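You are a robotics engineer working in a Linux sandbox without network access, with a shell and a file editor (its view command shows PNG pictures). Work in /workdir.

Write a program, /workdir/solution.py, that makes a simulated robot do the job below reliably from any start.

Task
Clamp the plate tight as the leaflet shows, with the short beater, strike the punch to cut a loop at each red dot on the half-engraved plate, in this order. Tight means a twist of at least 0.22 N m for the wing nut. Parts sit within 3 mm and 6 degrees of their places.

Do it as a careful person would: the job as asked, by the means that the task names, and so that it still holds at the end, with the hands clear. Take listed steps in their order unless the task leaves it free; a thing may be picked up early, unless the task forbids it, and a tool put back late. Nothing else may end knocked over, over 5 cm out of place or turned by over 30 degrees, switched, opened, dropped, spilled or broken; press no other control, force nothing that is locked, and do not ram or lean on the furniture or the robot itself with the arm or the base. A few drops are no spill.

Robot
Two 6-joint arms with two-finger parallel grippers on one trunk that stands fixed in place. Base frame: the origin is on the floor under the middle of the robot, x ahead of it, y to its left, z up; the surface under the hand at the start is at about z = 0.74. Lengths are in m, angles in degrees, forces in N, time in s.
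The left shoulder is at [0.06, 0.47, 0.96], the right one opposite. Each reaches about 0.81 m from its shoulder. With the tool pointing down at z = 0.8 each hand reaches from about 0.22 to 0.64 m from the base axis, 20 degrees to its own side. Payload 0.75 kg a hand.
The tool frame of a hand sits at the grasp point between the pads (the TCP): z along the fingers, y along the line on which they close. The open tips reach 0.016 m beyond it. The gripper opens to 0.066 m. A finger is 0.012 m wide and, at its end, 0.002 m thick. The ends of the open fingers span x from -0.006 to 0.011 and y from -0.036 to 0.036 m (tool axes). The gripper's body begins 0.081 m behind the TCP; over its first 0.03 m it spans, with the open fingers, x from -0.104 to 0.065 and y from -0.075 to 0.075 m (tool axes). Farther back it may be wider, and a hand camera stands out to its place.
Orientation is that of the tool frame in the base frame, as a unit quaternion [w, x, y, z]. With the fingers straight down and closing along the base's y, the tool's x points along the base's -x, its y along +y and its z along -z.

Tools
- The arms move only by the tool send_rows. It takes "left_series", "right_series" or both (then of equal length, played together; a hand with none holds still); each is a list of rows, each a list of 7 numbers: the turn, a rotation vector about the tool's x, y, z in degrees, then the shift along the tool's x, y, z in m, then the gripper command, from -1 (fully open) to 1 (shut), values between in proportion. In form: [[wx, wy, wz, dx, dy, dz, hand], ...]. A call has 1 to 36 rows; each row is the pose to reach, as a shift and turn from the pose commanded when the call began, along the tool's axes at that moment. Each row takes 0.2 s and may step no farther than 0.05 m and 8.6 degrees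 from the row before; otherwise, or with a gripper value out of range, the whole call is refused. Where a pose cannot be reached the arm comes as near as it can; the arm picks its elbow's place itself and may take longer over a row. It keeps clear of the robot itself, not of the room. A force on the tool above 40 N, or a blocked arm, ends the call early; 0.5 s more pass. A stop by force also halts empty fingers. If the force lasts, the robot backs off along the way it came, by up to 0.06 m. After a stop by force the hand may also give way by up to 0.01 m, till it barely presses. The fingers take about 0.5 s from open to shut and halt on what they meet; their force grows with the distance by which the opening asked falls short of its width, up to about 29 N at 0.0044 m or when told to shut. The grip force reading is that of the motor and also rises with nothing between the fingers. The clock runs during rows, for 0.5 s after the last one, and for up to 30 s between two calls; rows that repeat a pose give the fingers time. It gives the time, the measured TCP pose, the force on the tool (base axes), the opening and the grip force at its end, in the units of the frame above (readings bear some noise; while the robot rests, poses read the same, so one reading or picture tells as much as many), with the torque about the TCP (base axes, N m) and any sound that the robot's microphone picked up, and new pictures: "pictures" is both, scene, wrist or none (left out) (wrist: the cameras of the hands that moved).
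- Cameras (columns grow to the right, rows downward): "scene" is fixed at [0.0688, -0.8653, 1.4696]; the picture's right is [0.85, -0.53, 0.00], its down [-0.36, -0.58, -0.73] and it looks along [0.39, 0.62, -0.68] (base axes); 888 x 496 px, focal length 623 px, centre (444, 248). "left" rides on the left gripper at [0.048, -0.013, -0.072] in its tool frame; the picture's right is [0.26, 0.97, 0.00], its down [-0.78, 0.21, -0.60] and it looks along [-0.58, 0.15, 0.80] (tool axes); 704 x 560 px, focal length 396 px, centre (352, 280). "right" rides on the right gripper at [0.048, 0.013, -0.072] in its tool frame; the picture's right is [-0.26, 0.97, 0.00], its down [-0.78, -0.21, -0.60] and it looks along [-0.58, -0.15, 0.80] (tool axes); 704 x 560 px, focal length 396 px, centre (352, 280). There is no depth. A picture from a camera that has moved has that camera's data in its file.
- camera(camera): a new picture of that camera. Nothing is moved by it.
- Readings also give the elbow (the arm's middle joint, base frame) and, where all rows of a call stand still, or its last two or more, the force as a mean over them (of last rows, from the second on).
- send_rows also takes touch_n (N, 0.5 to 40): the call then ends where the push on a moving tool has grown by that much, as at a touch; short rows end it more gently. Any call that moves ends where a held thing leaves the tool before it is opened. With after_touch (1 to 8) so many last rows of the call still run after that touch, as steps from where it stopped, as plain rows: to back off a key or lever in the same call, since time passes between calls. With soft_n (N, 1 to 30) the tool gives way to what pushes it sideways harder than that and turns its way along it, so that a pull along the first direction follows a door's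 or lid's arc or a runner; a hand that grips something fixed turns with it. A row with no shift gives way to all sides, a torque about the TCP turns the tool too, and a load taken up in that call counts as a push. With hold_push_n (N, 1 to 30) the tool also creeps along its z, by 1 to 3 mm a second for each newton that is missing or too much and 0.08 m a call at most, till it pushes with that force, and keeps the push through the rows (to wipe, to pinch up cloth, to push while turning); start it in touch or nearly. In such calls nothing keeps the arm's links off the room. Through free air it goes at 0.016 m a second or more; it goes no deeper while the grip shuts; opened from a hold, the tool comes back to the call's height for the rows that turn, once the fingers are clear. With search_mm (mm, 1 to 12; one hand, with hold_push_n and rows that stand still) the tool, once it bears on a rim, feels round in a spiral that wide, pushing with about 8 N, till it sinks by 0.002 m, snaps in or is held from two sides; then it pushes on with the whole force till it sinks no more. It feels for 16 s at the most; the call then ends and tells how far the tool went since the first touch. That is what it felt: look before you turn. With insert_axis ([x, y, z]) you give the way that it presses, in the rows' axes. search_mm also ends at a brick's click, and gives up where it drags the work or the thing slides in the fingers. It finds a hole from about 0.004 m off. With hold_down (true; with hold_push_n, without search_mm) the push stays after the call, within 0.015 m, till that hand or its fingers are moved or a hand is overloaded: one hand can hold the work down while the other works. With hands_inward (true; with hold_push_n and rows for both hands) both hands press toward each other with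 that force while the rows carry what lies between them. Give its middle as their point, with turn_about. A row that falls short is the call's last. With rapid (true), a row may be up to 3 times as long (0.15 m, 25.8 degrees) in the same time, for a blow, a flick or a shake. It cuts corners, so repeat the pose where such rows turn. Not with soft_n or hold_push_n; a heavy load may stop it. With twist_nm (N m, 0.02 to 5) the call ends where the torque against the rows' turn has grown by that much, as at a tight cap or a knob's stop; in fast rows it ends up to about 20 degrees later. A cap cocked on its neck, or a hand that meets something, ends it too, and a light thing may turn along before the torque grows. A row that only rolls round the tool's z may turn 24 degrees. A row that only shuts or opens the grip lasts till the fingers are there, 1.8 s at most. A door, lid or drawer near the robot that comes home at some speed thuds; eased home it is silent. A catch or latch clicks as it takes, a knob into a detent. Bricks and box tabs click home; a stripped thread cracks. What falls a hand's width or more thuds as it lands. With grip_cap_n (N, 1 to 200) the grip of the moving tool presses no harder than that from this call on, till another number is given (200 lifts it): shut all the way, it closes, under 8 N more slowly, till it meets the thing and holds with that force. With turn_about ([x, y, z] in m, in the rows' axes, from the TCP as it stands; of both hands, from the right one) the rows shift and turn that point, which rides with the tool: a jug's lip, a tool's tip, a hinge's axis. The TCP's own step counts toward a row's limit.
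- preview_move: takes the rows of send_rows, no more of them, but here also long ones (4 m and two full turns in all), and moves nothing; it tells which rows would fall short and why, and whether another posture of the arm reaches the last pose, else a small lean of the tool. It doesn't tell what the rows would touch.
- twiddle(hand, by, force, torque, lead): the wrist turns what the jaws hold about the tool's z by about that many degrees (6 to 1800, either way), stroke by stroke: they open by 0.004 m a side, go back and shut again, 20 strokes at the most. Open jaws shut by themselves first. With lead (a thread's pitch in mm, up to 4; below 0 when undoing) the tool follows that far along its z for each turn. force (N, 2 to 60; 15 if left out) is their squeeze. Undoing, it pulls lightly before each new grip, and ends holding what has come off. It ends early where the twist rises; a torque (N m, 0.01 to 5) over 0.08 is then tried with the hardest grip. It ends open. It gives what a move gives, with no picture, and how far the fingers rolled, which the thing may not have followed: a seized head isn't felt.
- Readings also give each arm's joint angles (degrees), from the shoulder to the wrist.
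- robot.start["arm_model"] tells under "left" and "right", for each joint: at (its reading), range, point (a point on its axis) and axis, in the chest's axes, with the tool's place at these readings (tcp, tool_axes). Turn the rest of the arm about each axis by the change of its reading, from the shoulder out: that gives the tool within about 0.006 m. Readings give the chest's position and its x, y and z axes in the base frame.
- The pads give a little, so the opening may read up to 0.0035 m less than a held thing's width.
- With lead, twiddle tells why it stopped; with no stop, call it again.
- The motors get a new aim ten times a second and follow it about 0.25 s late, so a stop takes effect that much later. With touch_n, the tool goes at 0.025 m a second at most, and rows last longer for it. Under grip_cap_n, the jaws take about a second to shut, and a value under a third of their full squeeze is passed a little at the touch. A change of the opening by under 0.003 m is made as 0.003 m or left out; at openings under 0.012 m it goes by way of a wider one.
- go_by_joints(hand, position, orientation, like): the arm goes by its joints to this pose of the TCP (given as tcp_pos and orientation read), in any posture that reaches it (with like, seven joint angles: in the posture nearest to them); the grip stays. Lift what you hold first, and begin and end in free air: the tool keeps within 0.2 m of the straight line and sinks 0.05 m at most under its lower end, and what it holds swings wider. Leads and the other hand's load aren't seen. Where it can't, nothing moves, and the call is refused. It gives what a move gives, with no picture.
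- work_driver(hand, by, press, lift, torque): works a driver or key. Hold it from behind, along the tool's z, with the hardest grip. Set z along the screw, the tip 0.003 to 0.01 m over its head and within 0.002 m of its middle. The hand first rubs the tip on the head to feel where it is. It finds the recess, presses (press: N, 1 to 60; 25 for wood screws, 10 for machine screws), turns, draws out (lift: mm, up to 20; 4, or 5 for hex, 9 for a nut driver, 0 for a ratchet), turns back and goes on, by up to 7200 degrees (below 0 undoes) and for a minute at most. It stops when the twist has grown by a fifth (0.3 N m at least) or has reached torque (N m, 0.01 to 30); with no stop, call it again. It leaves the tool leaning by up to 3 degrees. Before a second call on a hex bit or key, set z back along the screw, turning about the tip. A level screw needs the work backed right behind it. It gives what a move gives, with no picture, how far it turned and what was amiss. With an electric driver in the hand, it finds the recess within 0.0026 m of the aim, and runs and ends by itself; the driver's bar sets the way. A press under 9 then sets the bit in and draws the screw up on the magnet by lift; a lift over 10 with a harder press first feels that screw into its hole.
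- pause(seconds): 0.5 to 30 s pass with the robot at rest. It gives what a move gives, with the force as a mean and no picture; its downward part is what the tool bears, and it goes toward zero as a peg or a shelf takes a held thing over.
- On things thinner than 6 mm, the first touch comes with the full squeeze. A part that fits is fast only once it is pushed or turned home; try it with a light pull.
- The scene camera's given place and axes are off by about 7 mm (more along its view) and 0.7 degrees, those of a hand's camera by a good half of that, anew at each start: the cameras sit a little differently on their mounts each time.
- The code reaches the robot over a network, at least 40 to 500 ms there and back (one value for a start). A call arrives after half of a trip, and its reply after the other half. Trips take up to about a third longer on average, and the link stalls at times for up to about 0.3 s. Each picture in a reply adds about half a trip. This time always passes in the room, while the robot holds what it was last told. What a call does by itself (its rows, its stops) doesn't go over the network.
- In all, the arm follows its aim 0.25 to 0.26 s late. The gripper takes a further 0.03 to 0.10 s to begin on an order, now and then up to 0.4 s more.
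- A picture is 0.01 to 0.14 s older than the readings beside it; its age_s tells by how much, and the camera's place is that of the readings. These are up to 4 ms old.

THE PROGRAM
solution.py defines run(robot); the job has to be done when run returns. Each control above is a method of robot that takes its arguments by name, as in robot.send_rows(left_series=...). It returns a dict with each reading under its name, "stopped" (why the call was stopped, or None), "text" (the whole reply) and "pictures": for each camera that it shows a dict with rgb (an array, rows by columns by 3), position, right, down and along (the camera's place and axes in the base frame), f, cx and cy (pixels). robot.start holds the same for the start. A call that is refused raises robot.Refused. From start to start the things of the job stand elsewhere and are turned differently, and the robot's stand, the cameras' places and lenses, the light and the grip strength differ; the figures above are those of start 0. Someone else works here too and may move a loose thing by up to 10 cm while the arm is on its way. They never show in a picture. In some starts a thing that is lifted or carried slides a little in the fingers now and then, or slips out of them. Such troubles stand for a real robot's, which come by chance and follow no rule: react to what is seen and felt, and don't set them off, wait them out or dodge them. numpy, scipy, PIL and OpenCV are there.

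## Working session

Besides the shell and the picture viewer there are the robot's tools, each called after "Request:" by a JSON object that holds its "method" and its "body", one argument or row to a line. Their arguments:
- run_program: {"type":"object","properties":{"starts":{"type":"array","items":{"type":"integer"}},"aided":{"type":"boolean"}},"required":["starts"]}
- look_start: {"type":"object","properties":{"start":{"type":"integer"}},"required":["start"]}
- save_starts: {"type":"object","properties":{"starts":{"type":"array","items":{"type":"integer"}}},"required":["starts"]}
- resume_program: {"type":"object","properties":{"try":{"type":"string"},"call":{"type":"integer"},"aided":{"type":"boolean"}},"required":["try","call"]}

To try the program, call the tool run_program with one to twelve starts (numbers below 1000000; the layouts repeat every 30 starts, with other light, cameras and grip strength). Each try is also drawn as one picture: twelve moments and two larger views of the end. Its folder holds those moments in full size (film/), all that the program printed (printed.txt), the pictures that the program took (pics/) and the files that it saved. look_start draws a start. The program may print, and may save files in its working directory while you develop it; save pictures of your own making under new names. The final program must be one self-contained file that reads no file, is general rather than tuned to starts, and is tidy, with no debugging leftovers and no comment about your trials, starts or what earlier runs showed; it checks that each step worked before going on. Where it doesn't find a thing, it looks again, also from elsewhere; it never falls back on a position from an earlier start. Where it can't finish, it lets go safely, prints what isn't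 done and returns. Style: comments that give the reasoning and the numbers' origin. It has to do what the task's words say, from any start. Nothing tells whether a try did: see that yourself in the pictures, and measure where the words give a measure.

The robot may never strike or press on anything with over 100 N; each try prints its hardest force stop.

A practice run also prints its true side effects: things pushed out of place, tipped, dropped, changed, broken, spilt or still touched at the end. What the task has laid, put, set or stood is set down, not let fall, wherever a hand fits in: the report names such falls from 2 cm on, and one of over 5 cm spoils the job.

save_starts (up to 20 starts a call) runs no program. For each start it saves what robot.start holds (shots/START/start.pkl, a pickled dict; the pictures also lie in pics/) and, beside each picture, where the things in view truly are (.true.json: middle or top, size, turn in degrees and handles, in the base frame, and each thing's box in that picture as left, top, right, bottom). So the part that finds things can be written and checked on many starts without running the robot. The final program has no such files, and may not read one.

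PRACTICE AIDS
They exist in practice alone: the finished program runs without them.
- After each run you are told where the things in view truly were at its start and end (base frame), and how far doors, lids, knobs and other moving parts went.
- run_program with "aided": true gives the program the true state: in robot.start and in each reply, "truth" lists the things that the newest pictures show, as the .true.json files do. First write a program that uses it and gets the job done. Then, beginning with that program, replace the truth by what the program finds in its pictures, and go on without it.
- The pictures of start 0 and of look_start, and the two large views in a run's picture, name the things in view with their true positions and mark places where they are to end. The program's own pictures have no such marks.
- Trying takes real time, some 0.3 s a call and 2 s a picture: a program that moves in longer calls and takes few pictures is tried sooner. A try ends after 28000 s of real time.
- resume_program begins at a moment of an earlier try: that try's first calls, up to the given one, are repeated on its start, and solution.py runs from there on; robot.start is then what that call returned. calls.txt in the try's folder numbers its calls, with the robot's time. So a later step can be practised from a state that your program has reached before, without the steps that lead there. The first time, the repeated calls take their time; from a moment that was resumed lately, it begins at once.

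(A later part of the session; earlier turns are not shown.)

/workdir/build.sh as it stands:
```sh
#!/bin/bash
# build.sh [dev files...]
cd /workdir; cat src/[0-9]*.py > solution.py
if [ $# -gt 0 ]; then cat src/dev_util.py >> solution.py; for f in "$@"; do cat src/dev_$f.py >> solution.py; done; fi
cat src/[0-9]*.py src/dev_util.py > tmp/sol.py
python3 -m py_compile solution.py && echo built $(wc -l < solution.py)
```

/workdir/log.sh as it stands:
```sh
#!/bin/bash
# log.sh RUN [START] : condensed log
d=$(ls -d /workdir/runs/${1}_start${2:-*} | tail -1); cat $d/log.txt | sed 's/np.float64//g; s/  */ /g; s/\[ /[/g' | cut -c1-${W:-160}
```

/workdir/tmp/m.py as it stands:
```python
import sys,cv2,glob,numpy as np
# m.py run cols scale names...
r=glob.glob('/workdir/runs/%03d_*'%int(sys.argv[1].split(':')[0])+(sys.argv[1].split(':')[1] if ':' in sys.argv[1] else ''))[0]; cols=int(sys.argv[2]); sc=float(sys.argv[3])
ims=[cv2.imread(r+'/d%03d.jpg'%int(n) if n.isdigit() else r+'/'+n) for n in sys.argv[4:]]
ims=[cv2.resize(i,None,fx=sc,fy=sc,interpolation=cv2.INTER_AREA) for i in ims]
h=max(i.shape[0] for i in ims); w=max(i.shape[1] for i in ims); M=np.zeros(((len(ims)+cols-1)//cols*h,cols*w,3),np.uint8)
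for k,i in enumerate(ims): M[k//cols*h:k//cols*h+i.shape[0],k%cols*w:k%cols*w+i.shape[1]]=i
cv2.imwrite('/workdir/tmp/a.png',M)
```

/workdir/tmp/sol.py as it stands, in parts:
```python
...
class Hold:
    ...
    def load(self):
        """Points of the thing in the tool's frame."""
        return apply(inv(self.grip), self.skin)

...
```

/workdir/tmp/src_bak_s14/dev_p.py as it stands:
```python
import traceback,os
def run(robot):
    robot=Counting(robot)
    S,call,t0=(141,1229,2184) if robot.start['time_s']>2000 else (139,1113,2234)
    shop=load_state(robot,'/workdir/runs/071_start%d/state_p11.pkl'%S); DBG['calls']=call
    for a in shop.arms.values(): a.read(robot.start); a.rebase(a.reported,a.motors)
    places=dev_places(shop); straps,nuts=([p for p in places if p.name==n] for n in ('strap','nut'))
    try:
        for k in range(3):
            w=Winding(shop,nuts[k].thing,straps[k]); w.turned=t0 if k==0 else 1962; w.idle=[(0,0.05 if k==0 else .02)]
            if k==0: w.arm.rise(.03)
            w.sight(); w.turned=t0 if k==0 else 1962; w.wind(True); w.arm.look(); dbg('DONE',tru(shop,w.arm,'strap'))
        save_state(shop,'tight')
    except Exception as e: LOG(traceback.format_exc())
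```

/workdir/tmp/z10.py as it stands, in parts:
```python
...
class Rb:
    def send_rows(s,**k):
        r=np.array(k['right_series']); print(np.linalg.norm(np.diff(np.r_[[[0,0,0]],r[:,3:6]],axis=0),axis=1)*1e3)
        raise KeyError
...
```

```bash
cd /workdir; ls -d tmp/src_bak*; diff <(grep -v "^ *dbg" runs/083_start150/solution.py) <(grep -v "^ *dbg" runs/085_start190/solution.py) | head -150; cat src/dev_p.py; grep -l "row 1 (.*40 N" runs/0[5-8]*/log.txt
```

```text
tmp/src_bak_s10
tmp/src_bak_s11
tmp/src_bak_s12
tmp/src_bak_s13
tmp/src_bak_s14
tmp/src_bak_s15
tmp/src_bak_s16
1136a1137,1145
> def steel_in_sight(view, shape, T, others):
>     """One if most of a shape is in sight and as grey as the table, and down to zero as it is not.
>     Steel's tint stays within 0.05 of the table's; wood and brass differ by 0.1 and more."""
>     rim, core = apply(T, outline(view, shape, T)[0]), apply(T, (shape.corners + shape.middle) / 2)
>     shown = (view.inside(view.project(rim), 4) & ~view.hidden(rim, others, 4 * MM)).mean()
>     tint = np.median(features(sample(view.image, view.project(core))) - view.arm.table_colour, 0)[1:]
>     return min(shown / 0.7, 1) * np.interp(abs(tint).max(), [0.06, 0.14], [1, 0])
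> 
> 
1162c1171,1176
<         fit.match = np.mean([fit_shape([view], look.shape, fit.pose, near, (5, 3), others).match for view in views])
---
>         matches = np.array([fit_shape([view], look.shape, fit.pose, near, (5, 3), others).match for view in views])
>         fit.match = matches.mean()
>         if dropped and look.name == "post":
>             # Any two parallel edges look like a lying post, so it has to show itself, and in two views.
>             weights = np.array([steel_in_sight(view, look.shape, fit.pose, others) for view in views])
>             fit.match = np.sort(matches * weights)[-2:].sum() / 2
1768c1782
<             doubtful = [fit for fit in fits if fit.match < (0.48 if attempt else 0.6)]
---
>             doubtful = [fit for fit in fits if fit.match < np.interp(attempt, [0, 1, 4], [0.6, 0.48, 0.42])]
1880a1895,1899
>     def pivoted(self):
>         """Whether the thing has turned so far between the pads that the plan for it may not hold."""
>         return angle_between(self.grip[:3, 2], (inv(self.origin) @ self.taken)[:3, 2]) > 12
> 
>     @property
1888a1908,1916
>     def lift(self, height):
>         arm = self.arm
>         arm.hold = self
>         self.check()
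>         arm.load = self.kind.mass
>         arm.rise(height, 0.01)
>         self.check()
>         return self
> 
1903a1932
>         others = self.shop.solids(pos(self.pose))
1905c1934
<             fits.append(fit_shape([view], self.kind.held_shape, start, prior, (24, 16, 10, 6, 4, 3, 3)))
---
>             fits.append(fit_shape([view], self.kind.held_shape, start, prior, (24, 16, 10, 6, 4, 3, 3), others))
1938a1968,1974
> def hover(arm, tool, opening):
>     """Brings a hand from near by to just over a tool pose, from straight above."""
>     above, goal = shift(0.03 * EZ) @ tool, arm.dipped(posture(arm.side, tool, arm.q), -7 * MM)
>     arm.open_to(opening)
>     arm.follow(arm.line(arm.tool, above) + arm.line(above, fk(arm.side, goal)), 0.012)
> 
> 
1952,1956c1988,1999
<     tool = change @ tool
<     above, hover = shift(0.03 * EZ) @ tool, arm.dipped(posture(arm.side, tool, arm.q), -7 * MM)
<     arm.open_to(opening)
<     arm.follow(arm.line(arm.tool, above) + arm.line(above, fk(arm.side, hover)), 0.012)
<     return tool
---
>     hover(arm, change @ tool, opening)
>     return change @ tool
> 
> 
> def come_down(arm, thing, tool, gap):
>     """Brings the fingers round a thing and shuts them; `gap` is the room that they have below."""
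>     feel = gap < 3 * MM
>     for attempt in range(3):
>         arm.descend(arm.line_up(tool, 7 * MM, tolerance=1.2 * MM), (gap + 2 * MM) * feel)
>         if np.linalg.norm(pos(arm.tool) - pos(tool) + EZ * gap * feel) < (3 + attempt) * MM:
>             return arm.set_grip(0)
>     raise Lost(f"the fingers do not get round the {thing.name}")
1969,1982c2012,2026
<     for attempt in range(3):
<         arm.descend(arm.line_up(tool, 7 * MM, tolerance=1.2 * MM), (gap + 2 * MM) * (gap < 3 * MM))
<         miss = np.linalg.norm(pos(arm.tool) - pos(tool) + EZ * gap * (gap < 3 * MM))
<         if miss < (3 + attempt) * MM:
<             break
<     else:
<         raise Lost(f"the fingers do not get round the {thing.name}")
<     arm.set_grip(0)
<     arm.hold = Hold(shop, arm, thing, kind, inv(thing.pose) @ arm.tool)
<     arm.hold.check()
<     arm.load = kind.mass
<     arm.rise(lift, 0.01)
<     arm.hold.check()
<     return arm.hold
---
>     if gap < -3 * MM:                           # the last look has moved them onto a neighbour
>         return None
>     come_down(arm, thing, tool, gap)
>     return Hold(shop, arm, thing, kind, inv(thing.pose) @ arm.tool).lift(lift)
> 
> 
> def take_again(hold, seat):
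>     """Takes a thing out of its place just as it was put there, where no other grip may have room."""
>     shop, arm = hold.shop, hold.arm
>     hold.grip = hold.settled = inv(hold.origin) @ hold.taken
>     arm.open_to(hold.kind.loose)
>     shop.travel(arm, posture(arm.side, shift(0.05 * EZ) @ seat @ hold.grip, arm.q))
>     hover(arm, seat @ hold.grip, hold.kind.loose)
>     come_down(arm, hold.thing, seat @ hold.grip, 3 * MM)
>     hold.lift(0.03)
2026a2071,2073
>         if hold.pivoted and np.isinf(pose_costs(arm.side, site @ goal @ hold.grip, Terrain(shop.standing(), 0),
>                                                 (hold.kind.width,), hold.kind.mass)):
>             raise Lost(f"the {thing.name} has turned in the fingers")
2056c2103,2104
<     """Puts a thing into its place; `entry` is the height over that at which it could catch on a rim."""
---
>     """Puts a thing into its place; `entry` is the height over that at which it could catch on a rim.
>     Gives the place as this arm sees it."""
2075c2123,2124
<             return hold.release()
---
>             hold.release()
>             return seat
2078,2079c2127,2128
<         if angle_between(hold.grip[:3, 2], (inv(hold.origin) @ hold.taken)[:3, 2]) > 12:
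<             break                               # it has turned so far that a new grip is better
---
>         if hold.pivoted:
>             break                               # a new grip is better
2204a2254,2266
> def put_in(hold, place, end):
>     """Lets a part go at a pose in or just over its place, and sees how it sits. One that sits askew
>     where the planner finds no grip for it is taken out again as it was put in."""
>     shop, thing, drop = hold.shop, hold.thing, end[2, 3] - place.pose[2, 3]
>     for attempt in range(3):
>         seat = insert(hold, end, place.entry - drop)
>         thing.pose = shift(0, 0, -drop) @ shop.block @ end
>         place.claim(thing, inspect(shop, hold.arm, thing, 0.8 if place.entry else 3))
>         if thing.placed or attempt == 2 or np.isfinite(start_station(shop, thing, shop.terrain(thing)).least):
>             return
>         take_again(hold, seat)
> 
> 
2226,2229c2288
<                 end = inv(shop.block) @ move.end
<                 insert(hold, end, place.entry + place.pose[2, 3] - end[2, 3])
<                 thing.pose = shift(0, 0, place.pose[2, 3] - end[2, 3]) @ move.end
<                 place.claim(thing, inspect(shop, hold.arm, thing, 0.8 if place.entry else 3))
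---
>                 put_in(hold, place, inv(shop.block) @ move.end)
2295c2354,2355
<         self.bears, self.fixes = False, 0       # whether a grip has given way; how often the strap was straightened
---
>         self.bears = False                      # whether a grip has given way
>         self.resisted, self.fixes = 0, 0        # how often the nut seemed tight, and the strap was straightened
2487c2547,2550

import traceback,os
def run(robot):
    try:
        robot=Counting(robot)
        shop=load_state(robot,'/workdir/runs/083_start174/state_p2.pkl')
        for a in shop.arms.values(): a.read(robot.start); a.rebase(a.reported,a.motors)
        places=dev_places(shop)
        global start_station
        real=start_station; n=[0]; claim=Place.claim
        def bad(self,thing,pose):
            claim(self,thing,pose); n[0]+=1
            dbg('truth',tru(shop,shop.arms['left'],thing.name,thing.middle))
            if n[0] in (1,5,9): thing.placed=False; self.thing=None; FORCE[0]=True
        FORCE=[False]
        def fake(*a):
            s=real(*a)
            if FORCE[0]: dbg('least',s.least); s.least=np.inf; FORCE[0]=False
            return s
        Place.claim=bad; start_station=fake
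        for p in places[3:10]: fit_part(shop,p)
    except Exception: LOG(traceback.format_exc()); raise
runs/085_start190/log.txt
runs/085_start191/log.txt
runs/085_start195/log.txt
runs/085_start207/log.txt
```

```bash
cd /workdir; cat > src/dev_p.py <<'E'

def run(robot):
    def show(tag,r):
        print(tag,r['stopped'],[ (k,r['right_'+k]) for k in ('tcp_pos','ft_force','ft_torque','gripper_width','grasp_force','joint angles')])
    show('start',robot.start)
    robot.camera(camera='right')
    for g in (1,1,1):
        r=robot.send_rows(right_series=[[0,0,0,0,0,0,g]]*3,pictures='wrist'); show('shut',r); print(r['text'][-600:])
E
./build.sh p
```

```text
built 3240
```

Request:
{"method": "resume_program", "body": {
  "try": "085_start190",
  "call": 282,
  "aided": true
}}

```text
start 190: the program ran to its end; ended at 610 s after 4 calls; force stops 1, the hardest at 40 N; side effects: chase strap is still touched; picture: runs/086_start190/film.png
truly, at the start (base frame, m): round anvil middle [0.37, 0.462, 0.749], turned -168.0 degrees; leather ring middle [0.596, 0.206, 0.749], turned 87.0 degrees; half-engraved plate middle [0.347, 0.27, 0.754], turned -88.0 degrees; heel post middle [0.328, -0.184, 0.76], turned -39.0 degrees; clamp strap middle [0.35, -0.402, 0.746], turned -140.0 degrees; heel post middle [0.394, -0.22, 0.76], turned 40.0 degrees; clamp strap middle [0.619, -0.188, 0.746], turned 7.0 degrees; heel post middle [0.632, -0.069, 0.76], turned 101.0 degrees; clamp strap middle [0.457, -0.317, 0.746], turned 13.0 degrees; wing nut middle [0.461, -0.219, 0.747], turned 2.0 degrees; wing nut middle [0.61, -0.311, 0.747], turned -36.0 degrees; wing nut middle [0.317, -0.134, 0.747], turned 3.0 degrees; short beater middle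 [0.551, -0.425, 0.762], turned 160.0 degrees
truly, at the end (base frame, m): leather ring middle [0.455, -0.009, 0.779], turned 71.0 degrees; half-engraved plate middle [0.454, -0.009, 0.796], turned -89.0 degrees; heel post middle [0.388, 0.107, 0.79], turned -77.0 degrees; clamp strap middle [0.349, -0.4, 0.746], turned -140.0 degrees; heel post middle [0.59, -0.009, 0.79], turned -61.0 degrees; clamp strap middle [0.562, -0.011, 0.816], turned 3.0 degrees; heel post middle [0.387, -0.127, 0.79], turned 173.0 degrees; clamp strap middle [0.457, -0.317, 0.746], turned 13.0 degrees; wing nut middle [0.461, -0.219, 0.747], turned 2.0 degrees; wing nut middle [0.61, -0.311, 0.747], turned -36.0 degrees; wing nut middle [0.317, -0.134, 0.747], turned 3.0 degrees; short beater middle [0.551, -0.425, 0.762], turned 160.0 degrees; teal punch middle [0.604, 0.409, 0.806], turned -111.0 degrees; punch stand middle [0.606, 0.411, 0.761], turned -111.0 degrees
ne [('tcp_pos', [0.3444, -0.4001, 0.7601]), ('ft_force', [-1.7, 1.6, 3.5]), ('ft_torque', [-0.14, 0.08, -0.1]), ('gripper_width', 0.0175), ('grasp_force', 29.0), ('joint angles', [-0.3, 18.9, 0.0, 151.3, 125.1, 25.9, -169.3])]
 force: [-9.53, -2.37, 23.96]
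right_ft_torque: [-0.14, 0.08, -0.1]
right_gripper_width: 0.0175
right_grasp_force: 29.0
right_joint angles: [-0.3, 18.9, 0.0, 151.3, 125.1, 25.9, -169.3]
right_elbow: [0.214, -0.471, 1.224]
right joints allow a turn about the tool's z of: [340.0, 0.0]
chest position: [-0.0001, 0.0002, 0.9598]
chest axes: [[1.0, 0.0, 0.0001], [0.0, 1.0, -0.0001], [-0.0001, 0.0001, 1.0]]
stops so far: 1, the hardest at 40 N
stopped in row 1 (right hand): the force on the tool passed its limit at 40 N (the readings are from after the stop); the commanded pose is now the measured one
shut None [('tcp_pos', [0.3446, -0.4008, 0.7602]), ('ft_force', [-0.3, -0.1, 0.6]), ('ft_torque', [0.17, -0.24, -0.06]), ('gripper_width', 0.0176), ('grasp_force', 29.2), ('joint angles', [-0.3, 18.9, 0.0, 151.3, 125.1, 25.7, -169.0])]
0.7]
left_elbow: [-0.017, 0.4711, 1.2559]
right_tcp_pos: [0.3446, -0.4008, 0.7602]
right_orientation: [0.264, -0.371, 0.886, 0.089]
right_ft_force: [-0.3, -0.1, 0.6]
right_mean force: [-0.26, -0.48, 1.22]
right_ft_torque: [0.17, -0.24, -0.06]
right_gripper_width: 0.0176
right_grasp_force: 29.2
right_joint angles: [-0.3, 18.9, 0.0, 151.3, 125.1, 25.7, -169.0]
right_elbow: [0.2129, -0.471, 1.2253]
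right joints allow a turn about the tool's z of: [340.0, 0.0]
chest position: [-0.0, 0.0001, 0.9598]
chest axes: [[1.0, 0.0, 0.0], [0.0, 1.0, 0.0], [0.0, 0.0, 1.0]]
stops so far: 1, the hardest at 40 N
shut None [('tcp_pos', [0.3446, -0.4008, 0.7602]), ('ft_force', [-1.2, -0.1, 0.0]), ('ft_torque', [0.19, -0.19, 0.0]), ('gripper_width', 0.0176), ('grasp_force', 29.4), ('joint angles', [-0.3, 18.9, 0.0, 151.3, 124.9, 25.6, -168.9])]
0, 0.7]
left_elbow: [-0.017, 0.4711, 1.2559]
right_tcp_pos: [0.3446, -0.4008, 0.7602]
right_orientation: [0.264, -0.371, 0.886, 0.089]
right_ft_force: [-1.2, -0.1, 0.0]
right_mean force: [-1.01, -0.21, 0.7]
right_ft_torque: [0.19, -0.19, 0.0]
right_gripper_width: 0.0176
right_grasp_force: 29.4
right_joint angles: [-0.3, 18.9, 0.0, 151.3, 124.9, 25.6, -168.9]
right_elbow: [0.2129, -0.471, 1.2253]
right joints allow a turn about the tool's z of: [340.0, 0.0]
chest position: [-0.0, 0.0001, 0.9598]
chest axes: [[1.0, 0.0, 0.0], [0.0, 1.0, 0.0], [0.0, 0.0, 1.0]]
stops so far: 1, the hardest at 40 N
```

```bash
cd /workdir; head -c 1200 runs/086_start190/printed.txt; ls runs/086_start190/pics | tail -8; python3 tmp/m.py 86 2 0.9 $(cd runs/086_start190; ls pics/*right.png | tail -4 | head -2)
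```

```text
start None [('tcp_pos', [0.3467, -0.4035, 0.7601]), ('ft_force', [-7.2, -3.9, 22.6]), ('ft_torque', [0.01, 0.53, 0.18]), ('gripper_width', 0.0319), ('grasp_force', 0.9), ('joint angles', [-0.7, 18.9, 0.0, 151.1, 125.6, 25.4, -169.6])]
shut stopped in row 1 (right hand): the force on the tool passed its limit at 40 N (the readings are from after the stop); the commanded pose is now the measured one [('tcp_pos', [0.3444, -0.4001, 0.7601]), ('ft_force', [-1.7, 1.6, 3.5]), ('ft_torque', [-0.14, 0.08, -0.1]), ('gripper_width', 0.0175), ('grasp_force', 29.0), ('joint angles', [-0.3, 18.9, 0.0, 151.3, 125.1, 25.9, -169.3])]
 force: [-9.53, -2.37, 23.96]
right_ft_torque: [-0.14, 0.08, -0.1]
right_gripper_width: 0.0175
right_grasp_force: 29.0
right_joint angles: [-0.3, 18.9, 0.0, 151.3, 125.1, 25.9, -169.3]
right_elbow: [0.214, -0.471, 1.224]
right joints allow a turn about the tool's z of: [340.0, 0.0]
chest position: [-0.0001, 0.0002, 0.9598]
chest axes: [[1.0, 0.0, 0.0001], [0.0, 1.0, -0.0001], [-0.0001, 0.0001, 1.0]]
stops so far: 1, the hardest at 40 N
stopped in row 1 (right hand): the force on the tool passed its limit at 40 N (the readings are from after the stop); the commanded pos325_right.json
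325_right.png
326_right.json
326_right.png
327_right.json
327_right.png
328_right.json
328_right.png
```

View /workdir/tmp/a.png

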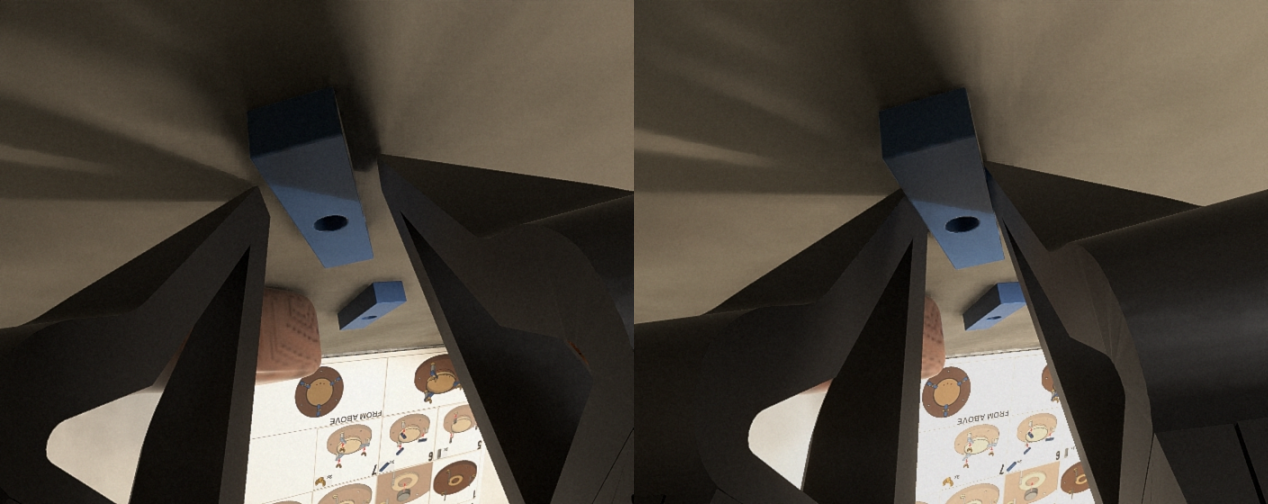

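```bash
cd /workdir; cat src/60_plan.py; W=200 ./log.sh 085 191 | sed -n '/STATE p3/,$p' | cut -c1-170 | head -90
```

```text
# ----------------------------------------------------------------------------------------------
# Planning. The far side of the block is at the very end of both arms' reach, so the way a part
# is taken decides whether it can be put there; where no grip suits both ends it is set down and
# taken anew.
# ----------------------------------------------------------------------------------------------

def disc(radius):
    return cv2.getStructuringElement(cv2.MORPH_ELLIPSE, (2 * radius + 1, 2 * radius + 1))


class Terrain:
    """The height of all that stands on the table, by the millimetre.

    What is above it can also be reached from straight above, so one test covers the way in too.
    """
    CORNER, SIZE = np.array([0.1, -0.85]), np.array([900, 1700])

    def __init__(self, things, aim=2):
        """`aim`: mm by which the hand may be off when it is lined up with care; else that is 7."""
        height = np.full(self.SIZE, TABLE, np.float32)
        for shape, T in [(TRUNK, np.eye(4))] + things:
            for solid in shape.solids:
                cells = (apply(T, solid.corners)[:, :2] - self.CORNER) / MM
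                low, high = (np.clip(c, 0, self.SIZE).astype(int) for c in (cells.min(0), cells.max(0) + 2))
                x, y = np.mgrid[low[0]:high[0], low[1]:high[1]] * MM + self.CORNER[:, None, None]
                top = solid.roof(T, x, y)
                if shape.hollow:
                    inside = np.hypot(x - T[0, 3], y - T[1, 3]) < shape.hollow[0] * MM
                    top[inside] = T[2, 3] + shape.hollow[1] * MM
                patch = height[low[0]:high[0], low[1]:high[1]]
                np.maximum(patch, top, out=patch)
        self.tight, self.wide = cv2.dilate(height, disc(aim)), cv2.dilate(height, disc(7))

    def gap(self, heights, T, points):
        """For each pose, how far the lowest of these points is above the ground under it."""
        gaps = []
        for first in range(0, len(T), 500):
            P = apply(T[first:first + 500].astype(np.float32), points.astype(np.float32))
            i, j = (np.clip((P[..., k] - self.CORNER[k]) / MM + 0.5, 0, self.SIZE[k] - 1).astype(int)
                    for k in (0, 1))
            gaps.append((P[..., 2] - heights[i, j]).min(-1))
        return np.concatenate(gaps) if gaps else np.zeros(0)


FINGER_SKIN = cover(FINGER, 5 * MM)
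BODY_SKIN = np.concatenate([cover(solid, 14 * MM) for solid in HAND_BODY])


def finger_points(*openings):
    return np.concatenate([apply(T, FINGER_SKIN) for opening in openings for T in both_fingers(opening)])


def pose_costs(side, T, terrain, openings, load, lift=0.04):
    """How awkward each tool pose is: about 0 with room all round, infinite if it cannot be had."""
    flat = T.reshape(-1, 4, 4)
    costs = np.full(len(flat), np.inf)
    # At full stretch a degree of shoulder or elbow is worth under a millimetre, which `posture` makes up for.
    spare = np.array([0, -1.3, 4, 0, 0, 0])
    room = joint_room(ik(side, flat) + spare)
    k = np.flatnonzero(room > 1.5)
    room = np.minimum(room[k], joint_room(ik(side, shift(lift * EZ) @ flat[k]) + spare) + 1)
    k, room = k[room > 1.5], room[room > 1.5]
    fingers = finger_points(*openings)
    corners = np.concatenate([solid.corners for solid in HAND_BODY])
    for heights, points, least in ((terrain.tight, corners, 2), (terrain.tight, fingers, 0.4),
                                   (terrain.wide, BODY_SKIN, 2)):
        gap = terrain.gap(heights, flat[k], points)
        k, room, gap = (a[gap > least * MM] for a in (k, room, gap))
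    costs[k] = (2 * np.exp(-room / 7) + np.exp(-gap / (6 * MM))
                + 0.8 * (terrain.gap(terrain.wide, flat[k], fingers) < 0)
                + (2.5 * np.maximum(0.5 - lifting_reserve(side, ik(side, flat[k]), load), 0)) ** 2)
    return costs.reshape(T.shape[:-2])


def pinch(point, yaw, pitch, depth):
    """Tool pose that has `point` (mm) between the pads, `depth` mm beyond the TCP."""
    return shift(np.array(point) * MM) @ pointing(yaw, pitch) @ shift(-PAD_X, 0, -depth * MM)


def settling(shape, lean=0, rest=np.eye(4)):
    """A part that is put down leaning about x rocks on its lowest edge into a rest: both poses."""
    put, settled = resting(shape, turn(0, lean) @ rest), resting(shape, rest)
    edge = shape.corners[apply(put, shape.corners)[:, 2] < 0.1 * MM].mean(0)
    return put, shift(apply(put - settled, edge[None])[0] * [1, 1, 0]) @ settled


class Kind:
    """How a sort of part is handled.

    `grips`: (tool pose in the part's frame, cost); `width`: what the fingers span in them;
    `alike`: turns that leave it looking the same; `rests`: the ways to put it on the table;
    `play`: mm and degrees by which it may sit off the grip, along and about the tool's axes.
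    """

    def __init__(self, name, shape, mass, width, grips, alike, rests=None, play=((3, 1, 3), (2, 6, 2))):
        self.name, self.shape, self.mass, self.width = name, shape, mass, width * MM
        self.grips, self.grip_costs = (np.array(column) for column in zip(*grips))
        self.alike, self.rests = np.reshape(alike, (-1, 4, 4)), rests or [settling(shape)]
        self.play, self.held_shape = play, shape
        self.wide = min(self.width + 14 * MM, MAX_OPENING)      # opening on the way to it
        self.loose = self.width + 5 * MM                        # opening that lets it go
        self.exact = True

    def rough(self, pose, roll, opening):
        """Grips for a part that no hand can take squarely: the open fingers straddle it askew,
        and turn it as they shut. That is good enough to bring it nearer."""
        foot = shift(*apply(pose, self.shape.middle[None])[0, :2], apply(pose, self.shape.corners)[:, 2].min())
        lying = inv(foot) @ pose
        outward = heading(pos(pose) - SHOULDER[nearest_side(pos(pose))])
        yaw, pitch, along, aside, z = np.array(list(itertools.product(
            outward + np.arange(-90, 90, 5), PITCHES[4:], range(-15, 6, 5), range(-8, 9, 4), (5, 6.5, 9, 10.5)))).T
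        grips = (turn(2, yaw) @ shift(along * MM, aside * MM, z * MM) @ pointing(0, pitch) @ turn(2, roll)
                 @ shift(-PAD_X, 0, -15 * MM))
        square = np.unique((lying @ self.alike[:, None] @ self.grips)[..., :3, 1].reshape(-1, 3).round(2), axis=0)
        askew = np.degrees(np.arccos(np.minimum(abs(square @ grips[:, :3, 1].T).max(0), 1)))
        grips = inv(lying) @ grips
        costs = steep(pitch) + (askew / 45) ** 2 + (along / 12) ** 2 + abs(aside) / 12 + (z - 5) / 3
        # The part has to lie between the middles of the pads.
        skin = np.concatenate([cover(solid, 5 * MM) for solid in self.shape.solids])
        between = abs(apply(inv(grips), skin)[..., ::2] - (PAD_X, 6 * MM)).max(-1) < 6 * MM
        keep = between.sum(1) >= 4
        rough = Kind(self.name, self.shape, self.mass, 8, zip(grips[keep], costs[keep]), np.eye(4), [(lying, lying)])
        rough.wide, rough.loose, rough.exact = opening, MAX_OPENING, False
        return rough


SMALL_PARTS = ("post", "strap", "nut")
ROUND = turn(2, np.arange(0, 360, 7.5))
HALF_TURN = turn(2, [0, 180])
PITCHES = (-40, -30, -20, -10, 0, 10, 20, 30, 38, 44, 48, 52, 56, 60)


def steep(pitch):
    """A steep hand is the stiffest. Tipped backward, its camera looks straight down and misses the foot."""
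    return (pitch / 55) ** 2 + np.maximum(-pitch, 0) / 25


KINDS = {kind.name: kind for kind in (
    Kind("anvil", ANVIL, 0.28, 50, [(pinch((0, 0, z), 0, p, 10), steep(p) + (z - 13) / 4)
                                    for p in PITCHES for z in (13, 14.5, 16)], ROUND),
    Kind("ring", RING, 0.1, 17.5, [(pinch((0, 63.2, 12.5), yaw, p, 11), 3 * steep(p))
                                   for p in PITCHES[1:] for yaw in (0, 180)], ROUND),
    Kind("plate", PLATE, 0.35, 4, [(turn(2, a) @ shift(0, 82 * MM, 20 * MM) @ turn(0, -lean) @ pinch((0, 0, 0), yaw, p, 8),
                                    3 * steep(p) + abs(lean - 12) / 15)
                                   for a in range(0, 360, 6) for p in (-20, 0, 20) for yaw in (0, 180)
                                   for lean in (4, 12)], np.eye(4),
         play=((0.7, 0.7, 0.05), (0.1, 0.1, 1))),   # only a short arc of its rim is seen in the hand
    Kind("post", POST, 0.08, 18, [(pinch((0, 0, z), 0, p, d), steep(p) + (z - 27) / 20 + (d - 6) / 12)
                                  for p in PITCHES for z, d in ((27, 6), (33, 9), (36, 12))],
         [ROUND, about(POST.middle, turn(0, 180)) @ ROUND]),
    Kind("strap", STRAP, 0.05, 18, [(pinch((x, 0, z), 0, p, 11), steep(p) + (x / 25) ** 2 + (z - 7) / 5)
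                                    for p in PITCHES for x in (-26, -18, -9, 0, 9, 18) for z in (7, 8.5)], HALF_TURN),
    Kind("nut", NUT, 0.03, 41, [(pinch((0, 0, 18), 90, p, d), (d - 7) / 8)
                                for p in range(-180, 180, 5) for d in (7, 13, 15)], HALF_TURN,
         [settling(NUT, a) for a in (0, 20, -20, 28, -28)] + 2 * [settling(NUT, 0, turn(0, 110))]),
)}
# A strap that stands on its edge is taken by its upper 6 mm and let go leaning; from 34 degrees on it falls flat.
STRAP_ON_EDGE = Kind("strap", STRAP, 0.05, 12,
                     [(shift(STRAP.middle) @ turn(0, -90) @ pinch((x, 0, 6), yaw, p, 13), steep(p) + (x / 25) ** 2)
                      for p in PITCHES for x in (-18, -9, 0, 9, 18) for yaw in (0, 180)], HALF_TURN,
                     [settling(STRAP, 45)])
STRAP_ON_EDGE.loose = 28 * MM                   # the lower finger has to get out from under it


class Station:
    """A place where a part is taken or put: for each arm and grip, the best way to hold it there."""

    def __init__(self, kind, poses, terrain, openings, slack=None):
        """`poses`: the part's poses that will do; `slack`: what each costs beyond the rest."""
        self.poses = (np.reshape(poses, (-1, 1, 4, 4)) @ kind.alike).reshape(-1, 4, 4)
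        tools = self.poses[None] @ kind.grips[:, None]
        costs = np.array([pose_costs(side, tools, terrain, openings, kind.mass) for side in SIDES])
        costs += 0.5 * (angle_between(tools[..., :3, 2], -EZ) / 55) ** 2
        if slack is not None:
            costs += np.repeat(slack, len(kind.alike))
        self.choice, self.costs = costs.argmin(-1), costs.min(-1)
        self.least = (self.costs + kind.grip_costs).min()
        self.settle = None                      # on the table: how the part moves once it is let go


class Move:
    """One arm takes a part at one pose and puts it at another, in one grip."""

    def __init__(self, kind, first, second):
        costs = first.costs + second.costs + kind.grip_costs
        best = np.unravel_index(np.argmin(costs), costs.shape)
        self.cost, self.side, self.grip = costs[best], SIDES[best[0]], kind.grips[best[1]]
        self.start, self.end = first.poses[first.choice[best]], second.poses[second.choice[best]]
        self.kind, self.settle = kind, second.settle


def parking_stations(kind, terrain, block, rng):
    """Random free patches of the table, each as a place to put a part and a place to take it from."""
    room = int(kind.shape.radius / MM) + 16     # a finger still fits beside its neighbours
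    patch = disc(room) > 0
    for _ in range(20000):
        spot = rng.uniform((worktop(block)[0, 0] + room * MM, -0.48), (0.6, 0.45))
        if rng.random() < 0.4:
            spot[1] = rng.normal(0, 0.12)       # both arms reach the middle
        i, j = ((spot - terrain.CORNER) / MM).astype(int)
        heights = terrain.tight[i - room:i + room + 1, j - room:j + room + 1]
        if heights.shape == patch.shape and heights[patch].max() < TABLE + MM:
            site = shift(*spot, TABLE) @ turn(2, rng.uniform(0, 360))
            put, settled = site @ np.array(kind.rests[rng.integers(len(kind.rests))])
            station = Station(kind, put, terrain, (kind.width, kind.loose))
            station.settle, station.settled = settled @ inv(put), settled
            if np.isfinite(station.least):
                yield station


REGRASP = 2.5                                   # cost of setting a part down on the way


def plan_move(kind, start, goal, terrain, block, rng):
    """The first move of the cheapest chain that brings a part from one station to another."""
    best = Move(kind, start, goal)
    cost, stops = best.cost, []
    for put in parking_stations(kind, terrain, block, rng):
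        if cost < start.least + goal.least + REGRASP + 0.03 * len(stops) or len(stops) >= 250:
            break
        put.again = Station(kind, put.settled, terrain, (kind.width, kind.wide))
        put.reach, put.rest = Move(kind, start, put), Move(kind, put.again, goal).cost + REGRASP
        chains = [(put, put.rest)]
        for other in stops:
            chains += [(a, (a.again.costs + b.costs + kind.grip_costs).min() + REGRASP + b.rest)
                       for a, b in ((put, other), (other, put))]
        for first, rest in chains:
            if first.reach.cost + rest < cost:
                best, cost = first.reach, first.reach.cost + rest
        stops.append(put)
    best.total, best.searched = cost, len(stops)
    return best if np.isfinite(cost) else None


def plan_fetch(kind, pose, terrain, with_part, block, rng):
    """A move that brings a part to a patch where a hand has it easy; in a rough grip if need be."""
    # The wider the fingers, the surer a rough grip; but the block or the leaflet may leave no room for them.
    # Rolled a little, the hand lifts one side of its body over the block's edge.
    ways = (kind.rough(pose, roll, opening * MM) for roll in (0, 22, -22) for opening in (66, 52, 42, 34))
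    # A nut on its side is too low for that; its wings slip under the fingers.
    askew = kind.name in SMALL_PARTS and not (kind.name == "nut" and pose[2, 2] < 0.9)
    for way in itertools.chain([kind], ways if askew else ()):
        start = Station(way, pose, terrain if way.exact else with_part, (way.width, way.wide)[not way.exact:])
        if start.least < (4 if way.exact else np.inf):
            break
    else:
        return None
    if not way.exact:                           # only the best few grips are tried at the patches
        keep = np.argsort((start.costs + way.grip_costs).min(0))[:12]
        way.grips, way.grip_costs = way.grips[keep], way.grip_costs[keep]
        start = Station(way, pose, with_part, (way.wide,))
    moves = []
    for put in itertools.islice(parking_stations(way, terrain, block, rng), 80):
        move = Move(way, start, put)
        reach = np.linalg.norm((pos(move.end) - SHOULDER[move.side])[:2])
        move.cost += (3 * np.linalg.norm(pos(move.end) - pos(pose)) + 20 * max(reach - 0.5, 0)
                      + abs(heading((move.end @ inv(pose))[:3, 0])) / 200)
        moves.append(move)
    best = min(moves, key=lambda move: move.cost, default=None)
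    return best if best and np.isfinite(best.cost) else None


RAKE_OPENING = 6 * MM                           # a narrow gap between the fingers keeps the part in the middle


def plan_rake(kind, pose, terrain, block, rng):
    """For a part that no grip suits: a way to sweep it nearer, or out from behind the block, with the
    fingers as low as they can go. Random sweeps are tried, and then more and more like the best."""
    corners, fingers = apply(pose, kind.shape.corners), finger_points(RAKE_OPENING)
    top, alone = corners[:, 2].max(), Terrain([(kind.shape, pose)], 0)
    crest = corners[corners[:, 2] > top - 6 * MM].mean(0)

    def judge(side, tries):
        veer, swing, pitch, roll, back, aside, length = tries.T
        # Frames under the crest, with x along the way that the part is to go.
        frames = shift(*crest[:2], TABLE) @ turn(2, heading(SHOULDER[side] - crest) + veer)
        tools = frames @ shift(-back, aside, 0) @ pointing(180 + swing - veer, pitch) @ turn(2, roll) @ shift(-FINGER_END)
        k = np.flatnonzero(joint_room(ik(side, shift(5 * MM * EZ) @ tools)) > -3)
        frames, ways = frames[k], length[k, None] * frames[k, :3, 0]
        path = shift(np.linspace(0, ways, 5)) @ tools[k]
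        # The fingers pass 1.5 mm over all else, but may press on the part with 2 mm of overtravel.
        room = [terrain.gap(terrain.tight, T, fingers) - 1.5 * MM for T in path]
        path = shift(0, 0, -np.min(room + [alone.gap(alone.tight, path[0], fingers) + 2 * MM], 0)) @ path
        # The fingers have to come down below the crest on both sides of its line.
        x, y, z = np.moveaxis(apply(inv(frames) @ path[0], fingers[fingers[:, 2] > -20 * MM]), -1, 0)
        bites = [np.where(abs(y - line) < 3 * MM, top - TABLE - z, 0) for line in (5 * MM, -5 * MM)]
        bite = np.minimum(*np.max(bites, -1))
        idle = -np.where(np.maximum(*bites) > 0, x, -1).max(-1) - 8 * MM
        # A finger's tapering side pushes the part ahead as well, by about 0.4 of the way, till it is past the tip.
        ahead, drift = unit(path[0, :, :3, 2] * [1, 1, 0]), 0.4 * abs(np.sin(np.radians(swing - veer)))[k]
        past = ((pos(path[0] @ shift(FINGER_END)) - crest) * ahead).sum(-1)
        travel = np.minimum(length[k] - np.maximum(idle, 0), np.maximum(past, 0) / (drift + 0.05))
        moves = travel[:, None] * (frames[:, :3, 0] + drift[:, None] * ahead)
        places = crest + np.array([0 * moves, moves])
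        remote = (np.linalg.norm(places - SHOULDER[side], axis=-1)
                  - 0.5 * np.minimum(np.linalg.norm(places - pos(block), axis=-1), 0.23))
        gain = remote[0] - remote[1]
        # The part needs bare table to move on.
        free = np.min([terrain.gap(terrain.tight, shift(s * moves + MM * EZ) @ pose, kind.shape.corners[::3])
                       for s in (0.33, 0.66, 1)], 0) > 0
        good = np.flatnonzero((bite > 0) & (idle < 0.02) & free)
        costs = (pose_costs(side, path[:, good], terrain, (RAKE_OPENING,), 0, 0.02).max(0, initial=0)
                 + (5 * np.exp(-bite / (7 * MM)) + 4 * np.exp(-gain / 0.03) + (roll[k] / 100) ** 2 + 3 * length[k])[good])
        return [SimpleNamespace(cost=cost, side=side, recipe=tries[k[i]], tool=path[0, i], way=ways[i], move=moves[i],
                                bite=bite[i], gain=gain[i])
                for i, cost in zip(good, costs) if np.isfinite(cost)]

    low, high = np.array([(-100, -40, 15, -75, 0, -0.025, 0.03), (100, 40, 60, 75, 0.035, 0.025, 0.09)])
    best = [sweep for side in SIDES for sweep in judge(side, rng.uniform(low, high, (20000, 7)))]
    for spread in (0.12, 0.08, 0.05, 0.03, 0.02, 0.01):
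        best = sorted(best, key=lambda sweep: sweep.cost)[:12]
        best += [sweep for old in best
                 for sweep in judge(old.side, np.clip(rng.normal(old.recipe, spread * (high - low), (100, 7)), low, high))]
    useful = [sweep for sweep in best if sweep.bite > 4 * MM and sweep.gain > 0.015]
    return min(useful, key=lambda sweep: sweep.cost, default=None)
[323 683s] STATE p3 at call 323
[323 683s] plan post right True 2.155 2.155 0 30 30
[324 694s] anchor [-0.04 0.1 -0.39 0.07 0.09 -0.01]
[326 697s] take post m0.86/112 [-1.1 -1. 0.1] #38
[327 699s] line_up 0 1.025 0.2374
[329 702s] descend 1 0.02442 -0.137 2.22 8.345
[330 703s] at [0.25 -0.54 -0.16] [2.55 0.14 -1.46] 15.16527
[331 704s] width 0.0166
[332 706s] lifted post 9.864 9.378 [3.06 0.84] [-0.5 0.3 -5.5]
[336 716s] line_up 1 0.2302 0.3582
[336 716s] align post m0.83/110 m0.96/74 [-0.15 0.27 1.37] [18.75 0.02 26.62] #39
[340 721s] line_up 2 0.3835 0.3558
[340 721s] align post m0.84/97 m0.99/70 [-0.52 0.11 1.3 ] [18.75 -0.12 27.15] #40
[342 724s] line_up 0 0.4996 0.4202
[342 724s] align post m0.83/104 m0.97/65 [-0.42 -0.16 1.39] [18.78 -0.07 27.09] #41
[343 725s] descend 0 -0.1822 0.008283 5.466 5.82
[344 726s] press 6.575 6.7 [-1.9 -6.1 2.4] [-0.52 -0.67]
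[345 728s] press -0.5603 4.575 [2.7 7.4 5.7] [0.84 -0.06]
[345 728s] seat -0.5603 [2.7 7.4 5.7]
[349 733s] TEXT stops so far: 1, the hardest at 40 N
[349 733s] TEXT stopped in row 1 (right hand): the force on the tool passed its limit at 40 N (the readings are from after the stop); the commanded pose is now the measur
[349 733s] TROUBLE stopped in row 1 (right hand): the force on the tool passed its limit at 40 N (the readings are from after the stop); the commanded pose is now the mea
[352 736s] anchor [-0. 0.08 -0.06 -0.3 -0.15 0.3 ]
[356 750s] inspect post m0.96/45 m0.89/102 [1.57 1.32 1.69 1.37 1.5 0.01] #42
[358 754s] inspect post m0.93/44 m0.99/94 [0.67 0.51 0.41 0.89 1.13 0.01] #43
[358 754s] met post [-0.37 -0.38 0.1 ] 0.4412 -120
[358 754s] STATE p4 at call 358
[358 754s] plan post right True 0.8177 0.8177 0 29 30
[361 773s] take post m0.78/112 [-1.7 0. -0.5] #44
[364 778s] line_up 1 0.509 0.8849
[366 780s] descend 1 0.01689 0.02144 5.234 8.288
[367 781s] at [-0.69 -0.05 0.54] [0.21 0.14 0.54] 14.140606
[368 783s] width 0.0166
[369 784s] lifted post 10.18 9.671 [3.13 1. ] [0.1 -0.3 -4.8]
[372 793s] line_up 0 0.5305 0.4535
[372 793s] align post m0.86/103 m0.97/92 [-0.77 0.02 0.93] [16.83 0.28 29.35] #45
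[377 799s] line_up 3 0.5195 0.4126
[377 799s] align post m0.80/101 m0.93/71 [-0.66 0.06 1.01] [16.78 0.39 29.49] #46
[380 802s] descend 2 0.5 -0.01881 3.883 7.501
[381 804s] press 6.938 6.7 [-1.7 -0.9 4.7] [-1.68 -0.26]
[382 807s] press 3.475 6.7 [-0.3 2.6 -0.1] [-0.99 -0.39]
[383 808s] press -0.3139 2.8 [2.4 -0.7 8.2] [-0.56 0.42]
[383 808s] seat -0.3139 [2.4 -0.7 8.2]
[387 814s] inspect post m0.92/89 m0.83/127 [0.23 0.62 0.43 0.68 0.41 0.01] #47
[387 814s] met post [-0.03 -0.18 0.45] 0.2502 -135
[387 814s] STATE p5 at call 387
[387 814s] plan strap right True 2.431 2.431 0 38 38
[389 824s] take strap m0.99/143 [1. 0.6 -1.4] #48
[390 826s] line_up 0 0.9083 0.3934
[391 827s] descend 0 0.03111 -0.02287 1.7 7.264
[392 829s] at [0.16 -0.13 0.07] [1.82 0.79 -0.75] 1.0738969
[393 831s] width 0.0173
[394 832s] lifted strap 6.87 6.648 [2.41 -0. ] [6.5 1.1 -7.2]
[400 845s] line_up 3 0.1204 0.7449
[400 845s] align strap m1.00/92 m0.87/99 [0.1 -0.46 0.3 ] [-4.84 -0.23 27.14] #49
[404 850s] line_up 2 0.5794 0.3645
[404 850s] align strap m0.99/92 m0.94/83 [0.02 -0.41 0.14] [-4.86 -0.2 27.19] #50
[408 855s] line_up 2 0.7479 0.0992
[408 855s] align strap m0.98/92 m0.94/81 [0.03 -0.41 0.09] [-4.83 -0.22 27.15] #51
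[409 856s] descend 0 0.5 0.3028 1.285 11.43
[410 859s] press 27.29 25.6 [-3.4 -3.9 1.3] [-0.9 -0.69]
[412 862s] press 26.21 25.6 [3.2 2.6 1.9] [0.91 -0.47]
[413 865s] press 24.96 25.6 [-5.5 -5.7 -0.3] [0.95 -0.55]
[414 867s] press 18.37 22.96 [-1.1 -1.3 2.3] [0.86 -0.63]
[415 868s] press 10.41 16.37 [3.6 1.6 1.8] [0.98 -0.76]
[416 870s] press 3.373 8.407 [4.2 2.1 1.8] [1.14 -1. ]
[417 872s] press -0.8829 2.8 [1.5 2. 5.2] [1.21 -0.7 ]
[417 872s] seat -0.8829 [1.5 2. 5.2]
[421 877s] inspect strap m0.88/99 m0.94/68 [0.69 0.12 0.61 1.08 0.71 0.22] #52
[421 877s] met strap [0.19 -0.45 -0.14] 0.7646 -0.2877
[421 877s] STATE p6 at call 421
[421 877s] plan strap right True 4.685 4.685 49 30 30
[423 891s] take strap m0.99/144 [1.5 4.1 0.4] #53
[425 896s] line_up 1 0.8472 0.2937
[427 898s] descend 1 0.1556 -0.07723 3.124 6.635
[428 899s] at [0.2 -0.14 -0.49] [2.42 1.25 -0.59] 1.2283921
[429 901s] width 0.0173
[430 903s] lifted strap 4.71 4.547 [1.94 0.01] [6.6 1.5 -5.7]
[436 915s] line_up 3 0.8622 0.6229
[436 915s] align strap m0.99/99 m0.07/85 [0. 0. 0.] [-6.7 -0.36 25.89] #54
[438 918s] ADRIFT right 0.01 [0.1 -3.86 1.31 -0.08 -0.16 -0.39] [42. 63. 22. 30. 86. -81.]
[439 919s] anchor [-0.03 -0.02 -0.99 -0.19 0.91 0.5 ]
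[440 920s] ADRIFT right 0.008 [0.03 0.96 0.99 -0.22 0.07 0.16] [42. 64. 23. 28. 86. -81.]
[441 921s] anchor [-0.01 -0.85 -0.12 -0.11 0.12 0.19]
[442 922s] ADRIFT right 0.008 [-0. 0.91 0.92 -0.1 -0.06 -0.06] [42. 64. 24. 28. 85. -81.]
[443 923s] anchor [0.02 -0.98 -0.59 -0.07 0.62 0.32]
[444 925s] ADRIFT right 0.008 [-0.01 -1.17 -2.41 -0.27 1.78 0.84] [42. 63. 22. 28. 86. -80.]
[445 926s] anchor [-0.03 -0.46 -0.34 -0.21 0.56 0.53]
[446 927s] ADRIFT right 0.008 [0.03 0.91 1.79 -0.15 -0.57 -0.04] [42. 64. 23. 28. 85. -81.]
[447 928s] anchor [-0.02 -0.63 0.09 -0.1 0.33 0.17]
```

```bash
cd /workdir; python3 - <<'E'
import pickle
for s in (0,1,10,11,12,26):
    d=pickle.load(open(f'shots/{s}/start.pkl','rb'))
    m=d['arm_model']['right']
    print(s,[ (j['range']) for j in m['joints']] if 'joints' in m else m.keys(), d['chest position'] if 'chest position' in d else '')
E
python3 tmp/m.py 85:191 3 0.7 54 55 56 51 57 61; sed -n 1,110p src/10_kin.py | grep -n "Q_LOW\|Q_HIGH\|def lifting_reserve\|def joint_room" ; W=200 ./log.sh 085 191 | sed -n '/\[456 /,$p' | cut -c1-150 | grep "plan\|TROUBLE\|met \|GIVE\|STATE\|find"
```

```text
0 dict_keys(['at', 'range', 'point', 'axis', 'slides', 'tcp', 'tool_axes']) [0.0002, -0.0, 0.9598]
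1 dict_keys(['at', 'range', 'point', 'axis', 'slides', 'tcp', 'tool_axes']) [0.0001, -0.0001, 0.9602]
10 dict_keys(['at', 'range', 'point', 'axis', 'slides', 'tcp', 'tool_axes']) [0.0, 0.0, 0.96]
11 dict_keys(['at', 'range', 'point', 'axis', 'slides', 'tcp', 'tool_axes']) [0.0, -0.0, 0.96]
12 dict_keys(['at', 'range', 'point', 'axis', 'slides', 'tcp', 'tool_axes']) [0.0001, 0.0, 0.9601]
26 dict_keys(['at', 'range', 'point', 'axis', 'slides', 'tcp', 'tool_axes']) [0.0001, 0.0, 0.9601]
[456 940s] TROUBLE stopped in row 2 (right hand): the force on the tool passed its limit at 40 N (the readings are from after the stop); the commanded
[474 974s] find strap 0 [(1.0)] [325.71 -242.24 739.88] [0. -0. 1.]
[474 974s] plan strap right True 4.82 4.82 54 30 30
[502 1035s] TROUBLE stopped in row 6 (right hand): the force on the tool passed its limit at 40 N (the readings are from after the stop); the commande
[520 1069s] find strap 0 [(1.0)] [326.13 -240.44 739.28] [-0. -0. 1.]
[520 1069s] plan strap right True 4.901 4.901 56 29 30
[528 1095s] TROUBLE stopped in row 1 (right hand): the force on the tool passed its limit at 40 N (the readings are from after the stop); the commande
[536 1111s] find strap 0 []
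[538 1120s] find strap 1 []
[540 1129s] find strap 2 []
[542 1136s] find strap 3 []
[568 1196s] find strap 4 []
[594 1259s] find strap 5 []
[620 1321s] GIVE UP a strap was not found
[620 1321s] STATE last at call 620
```

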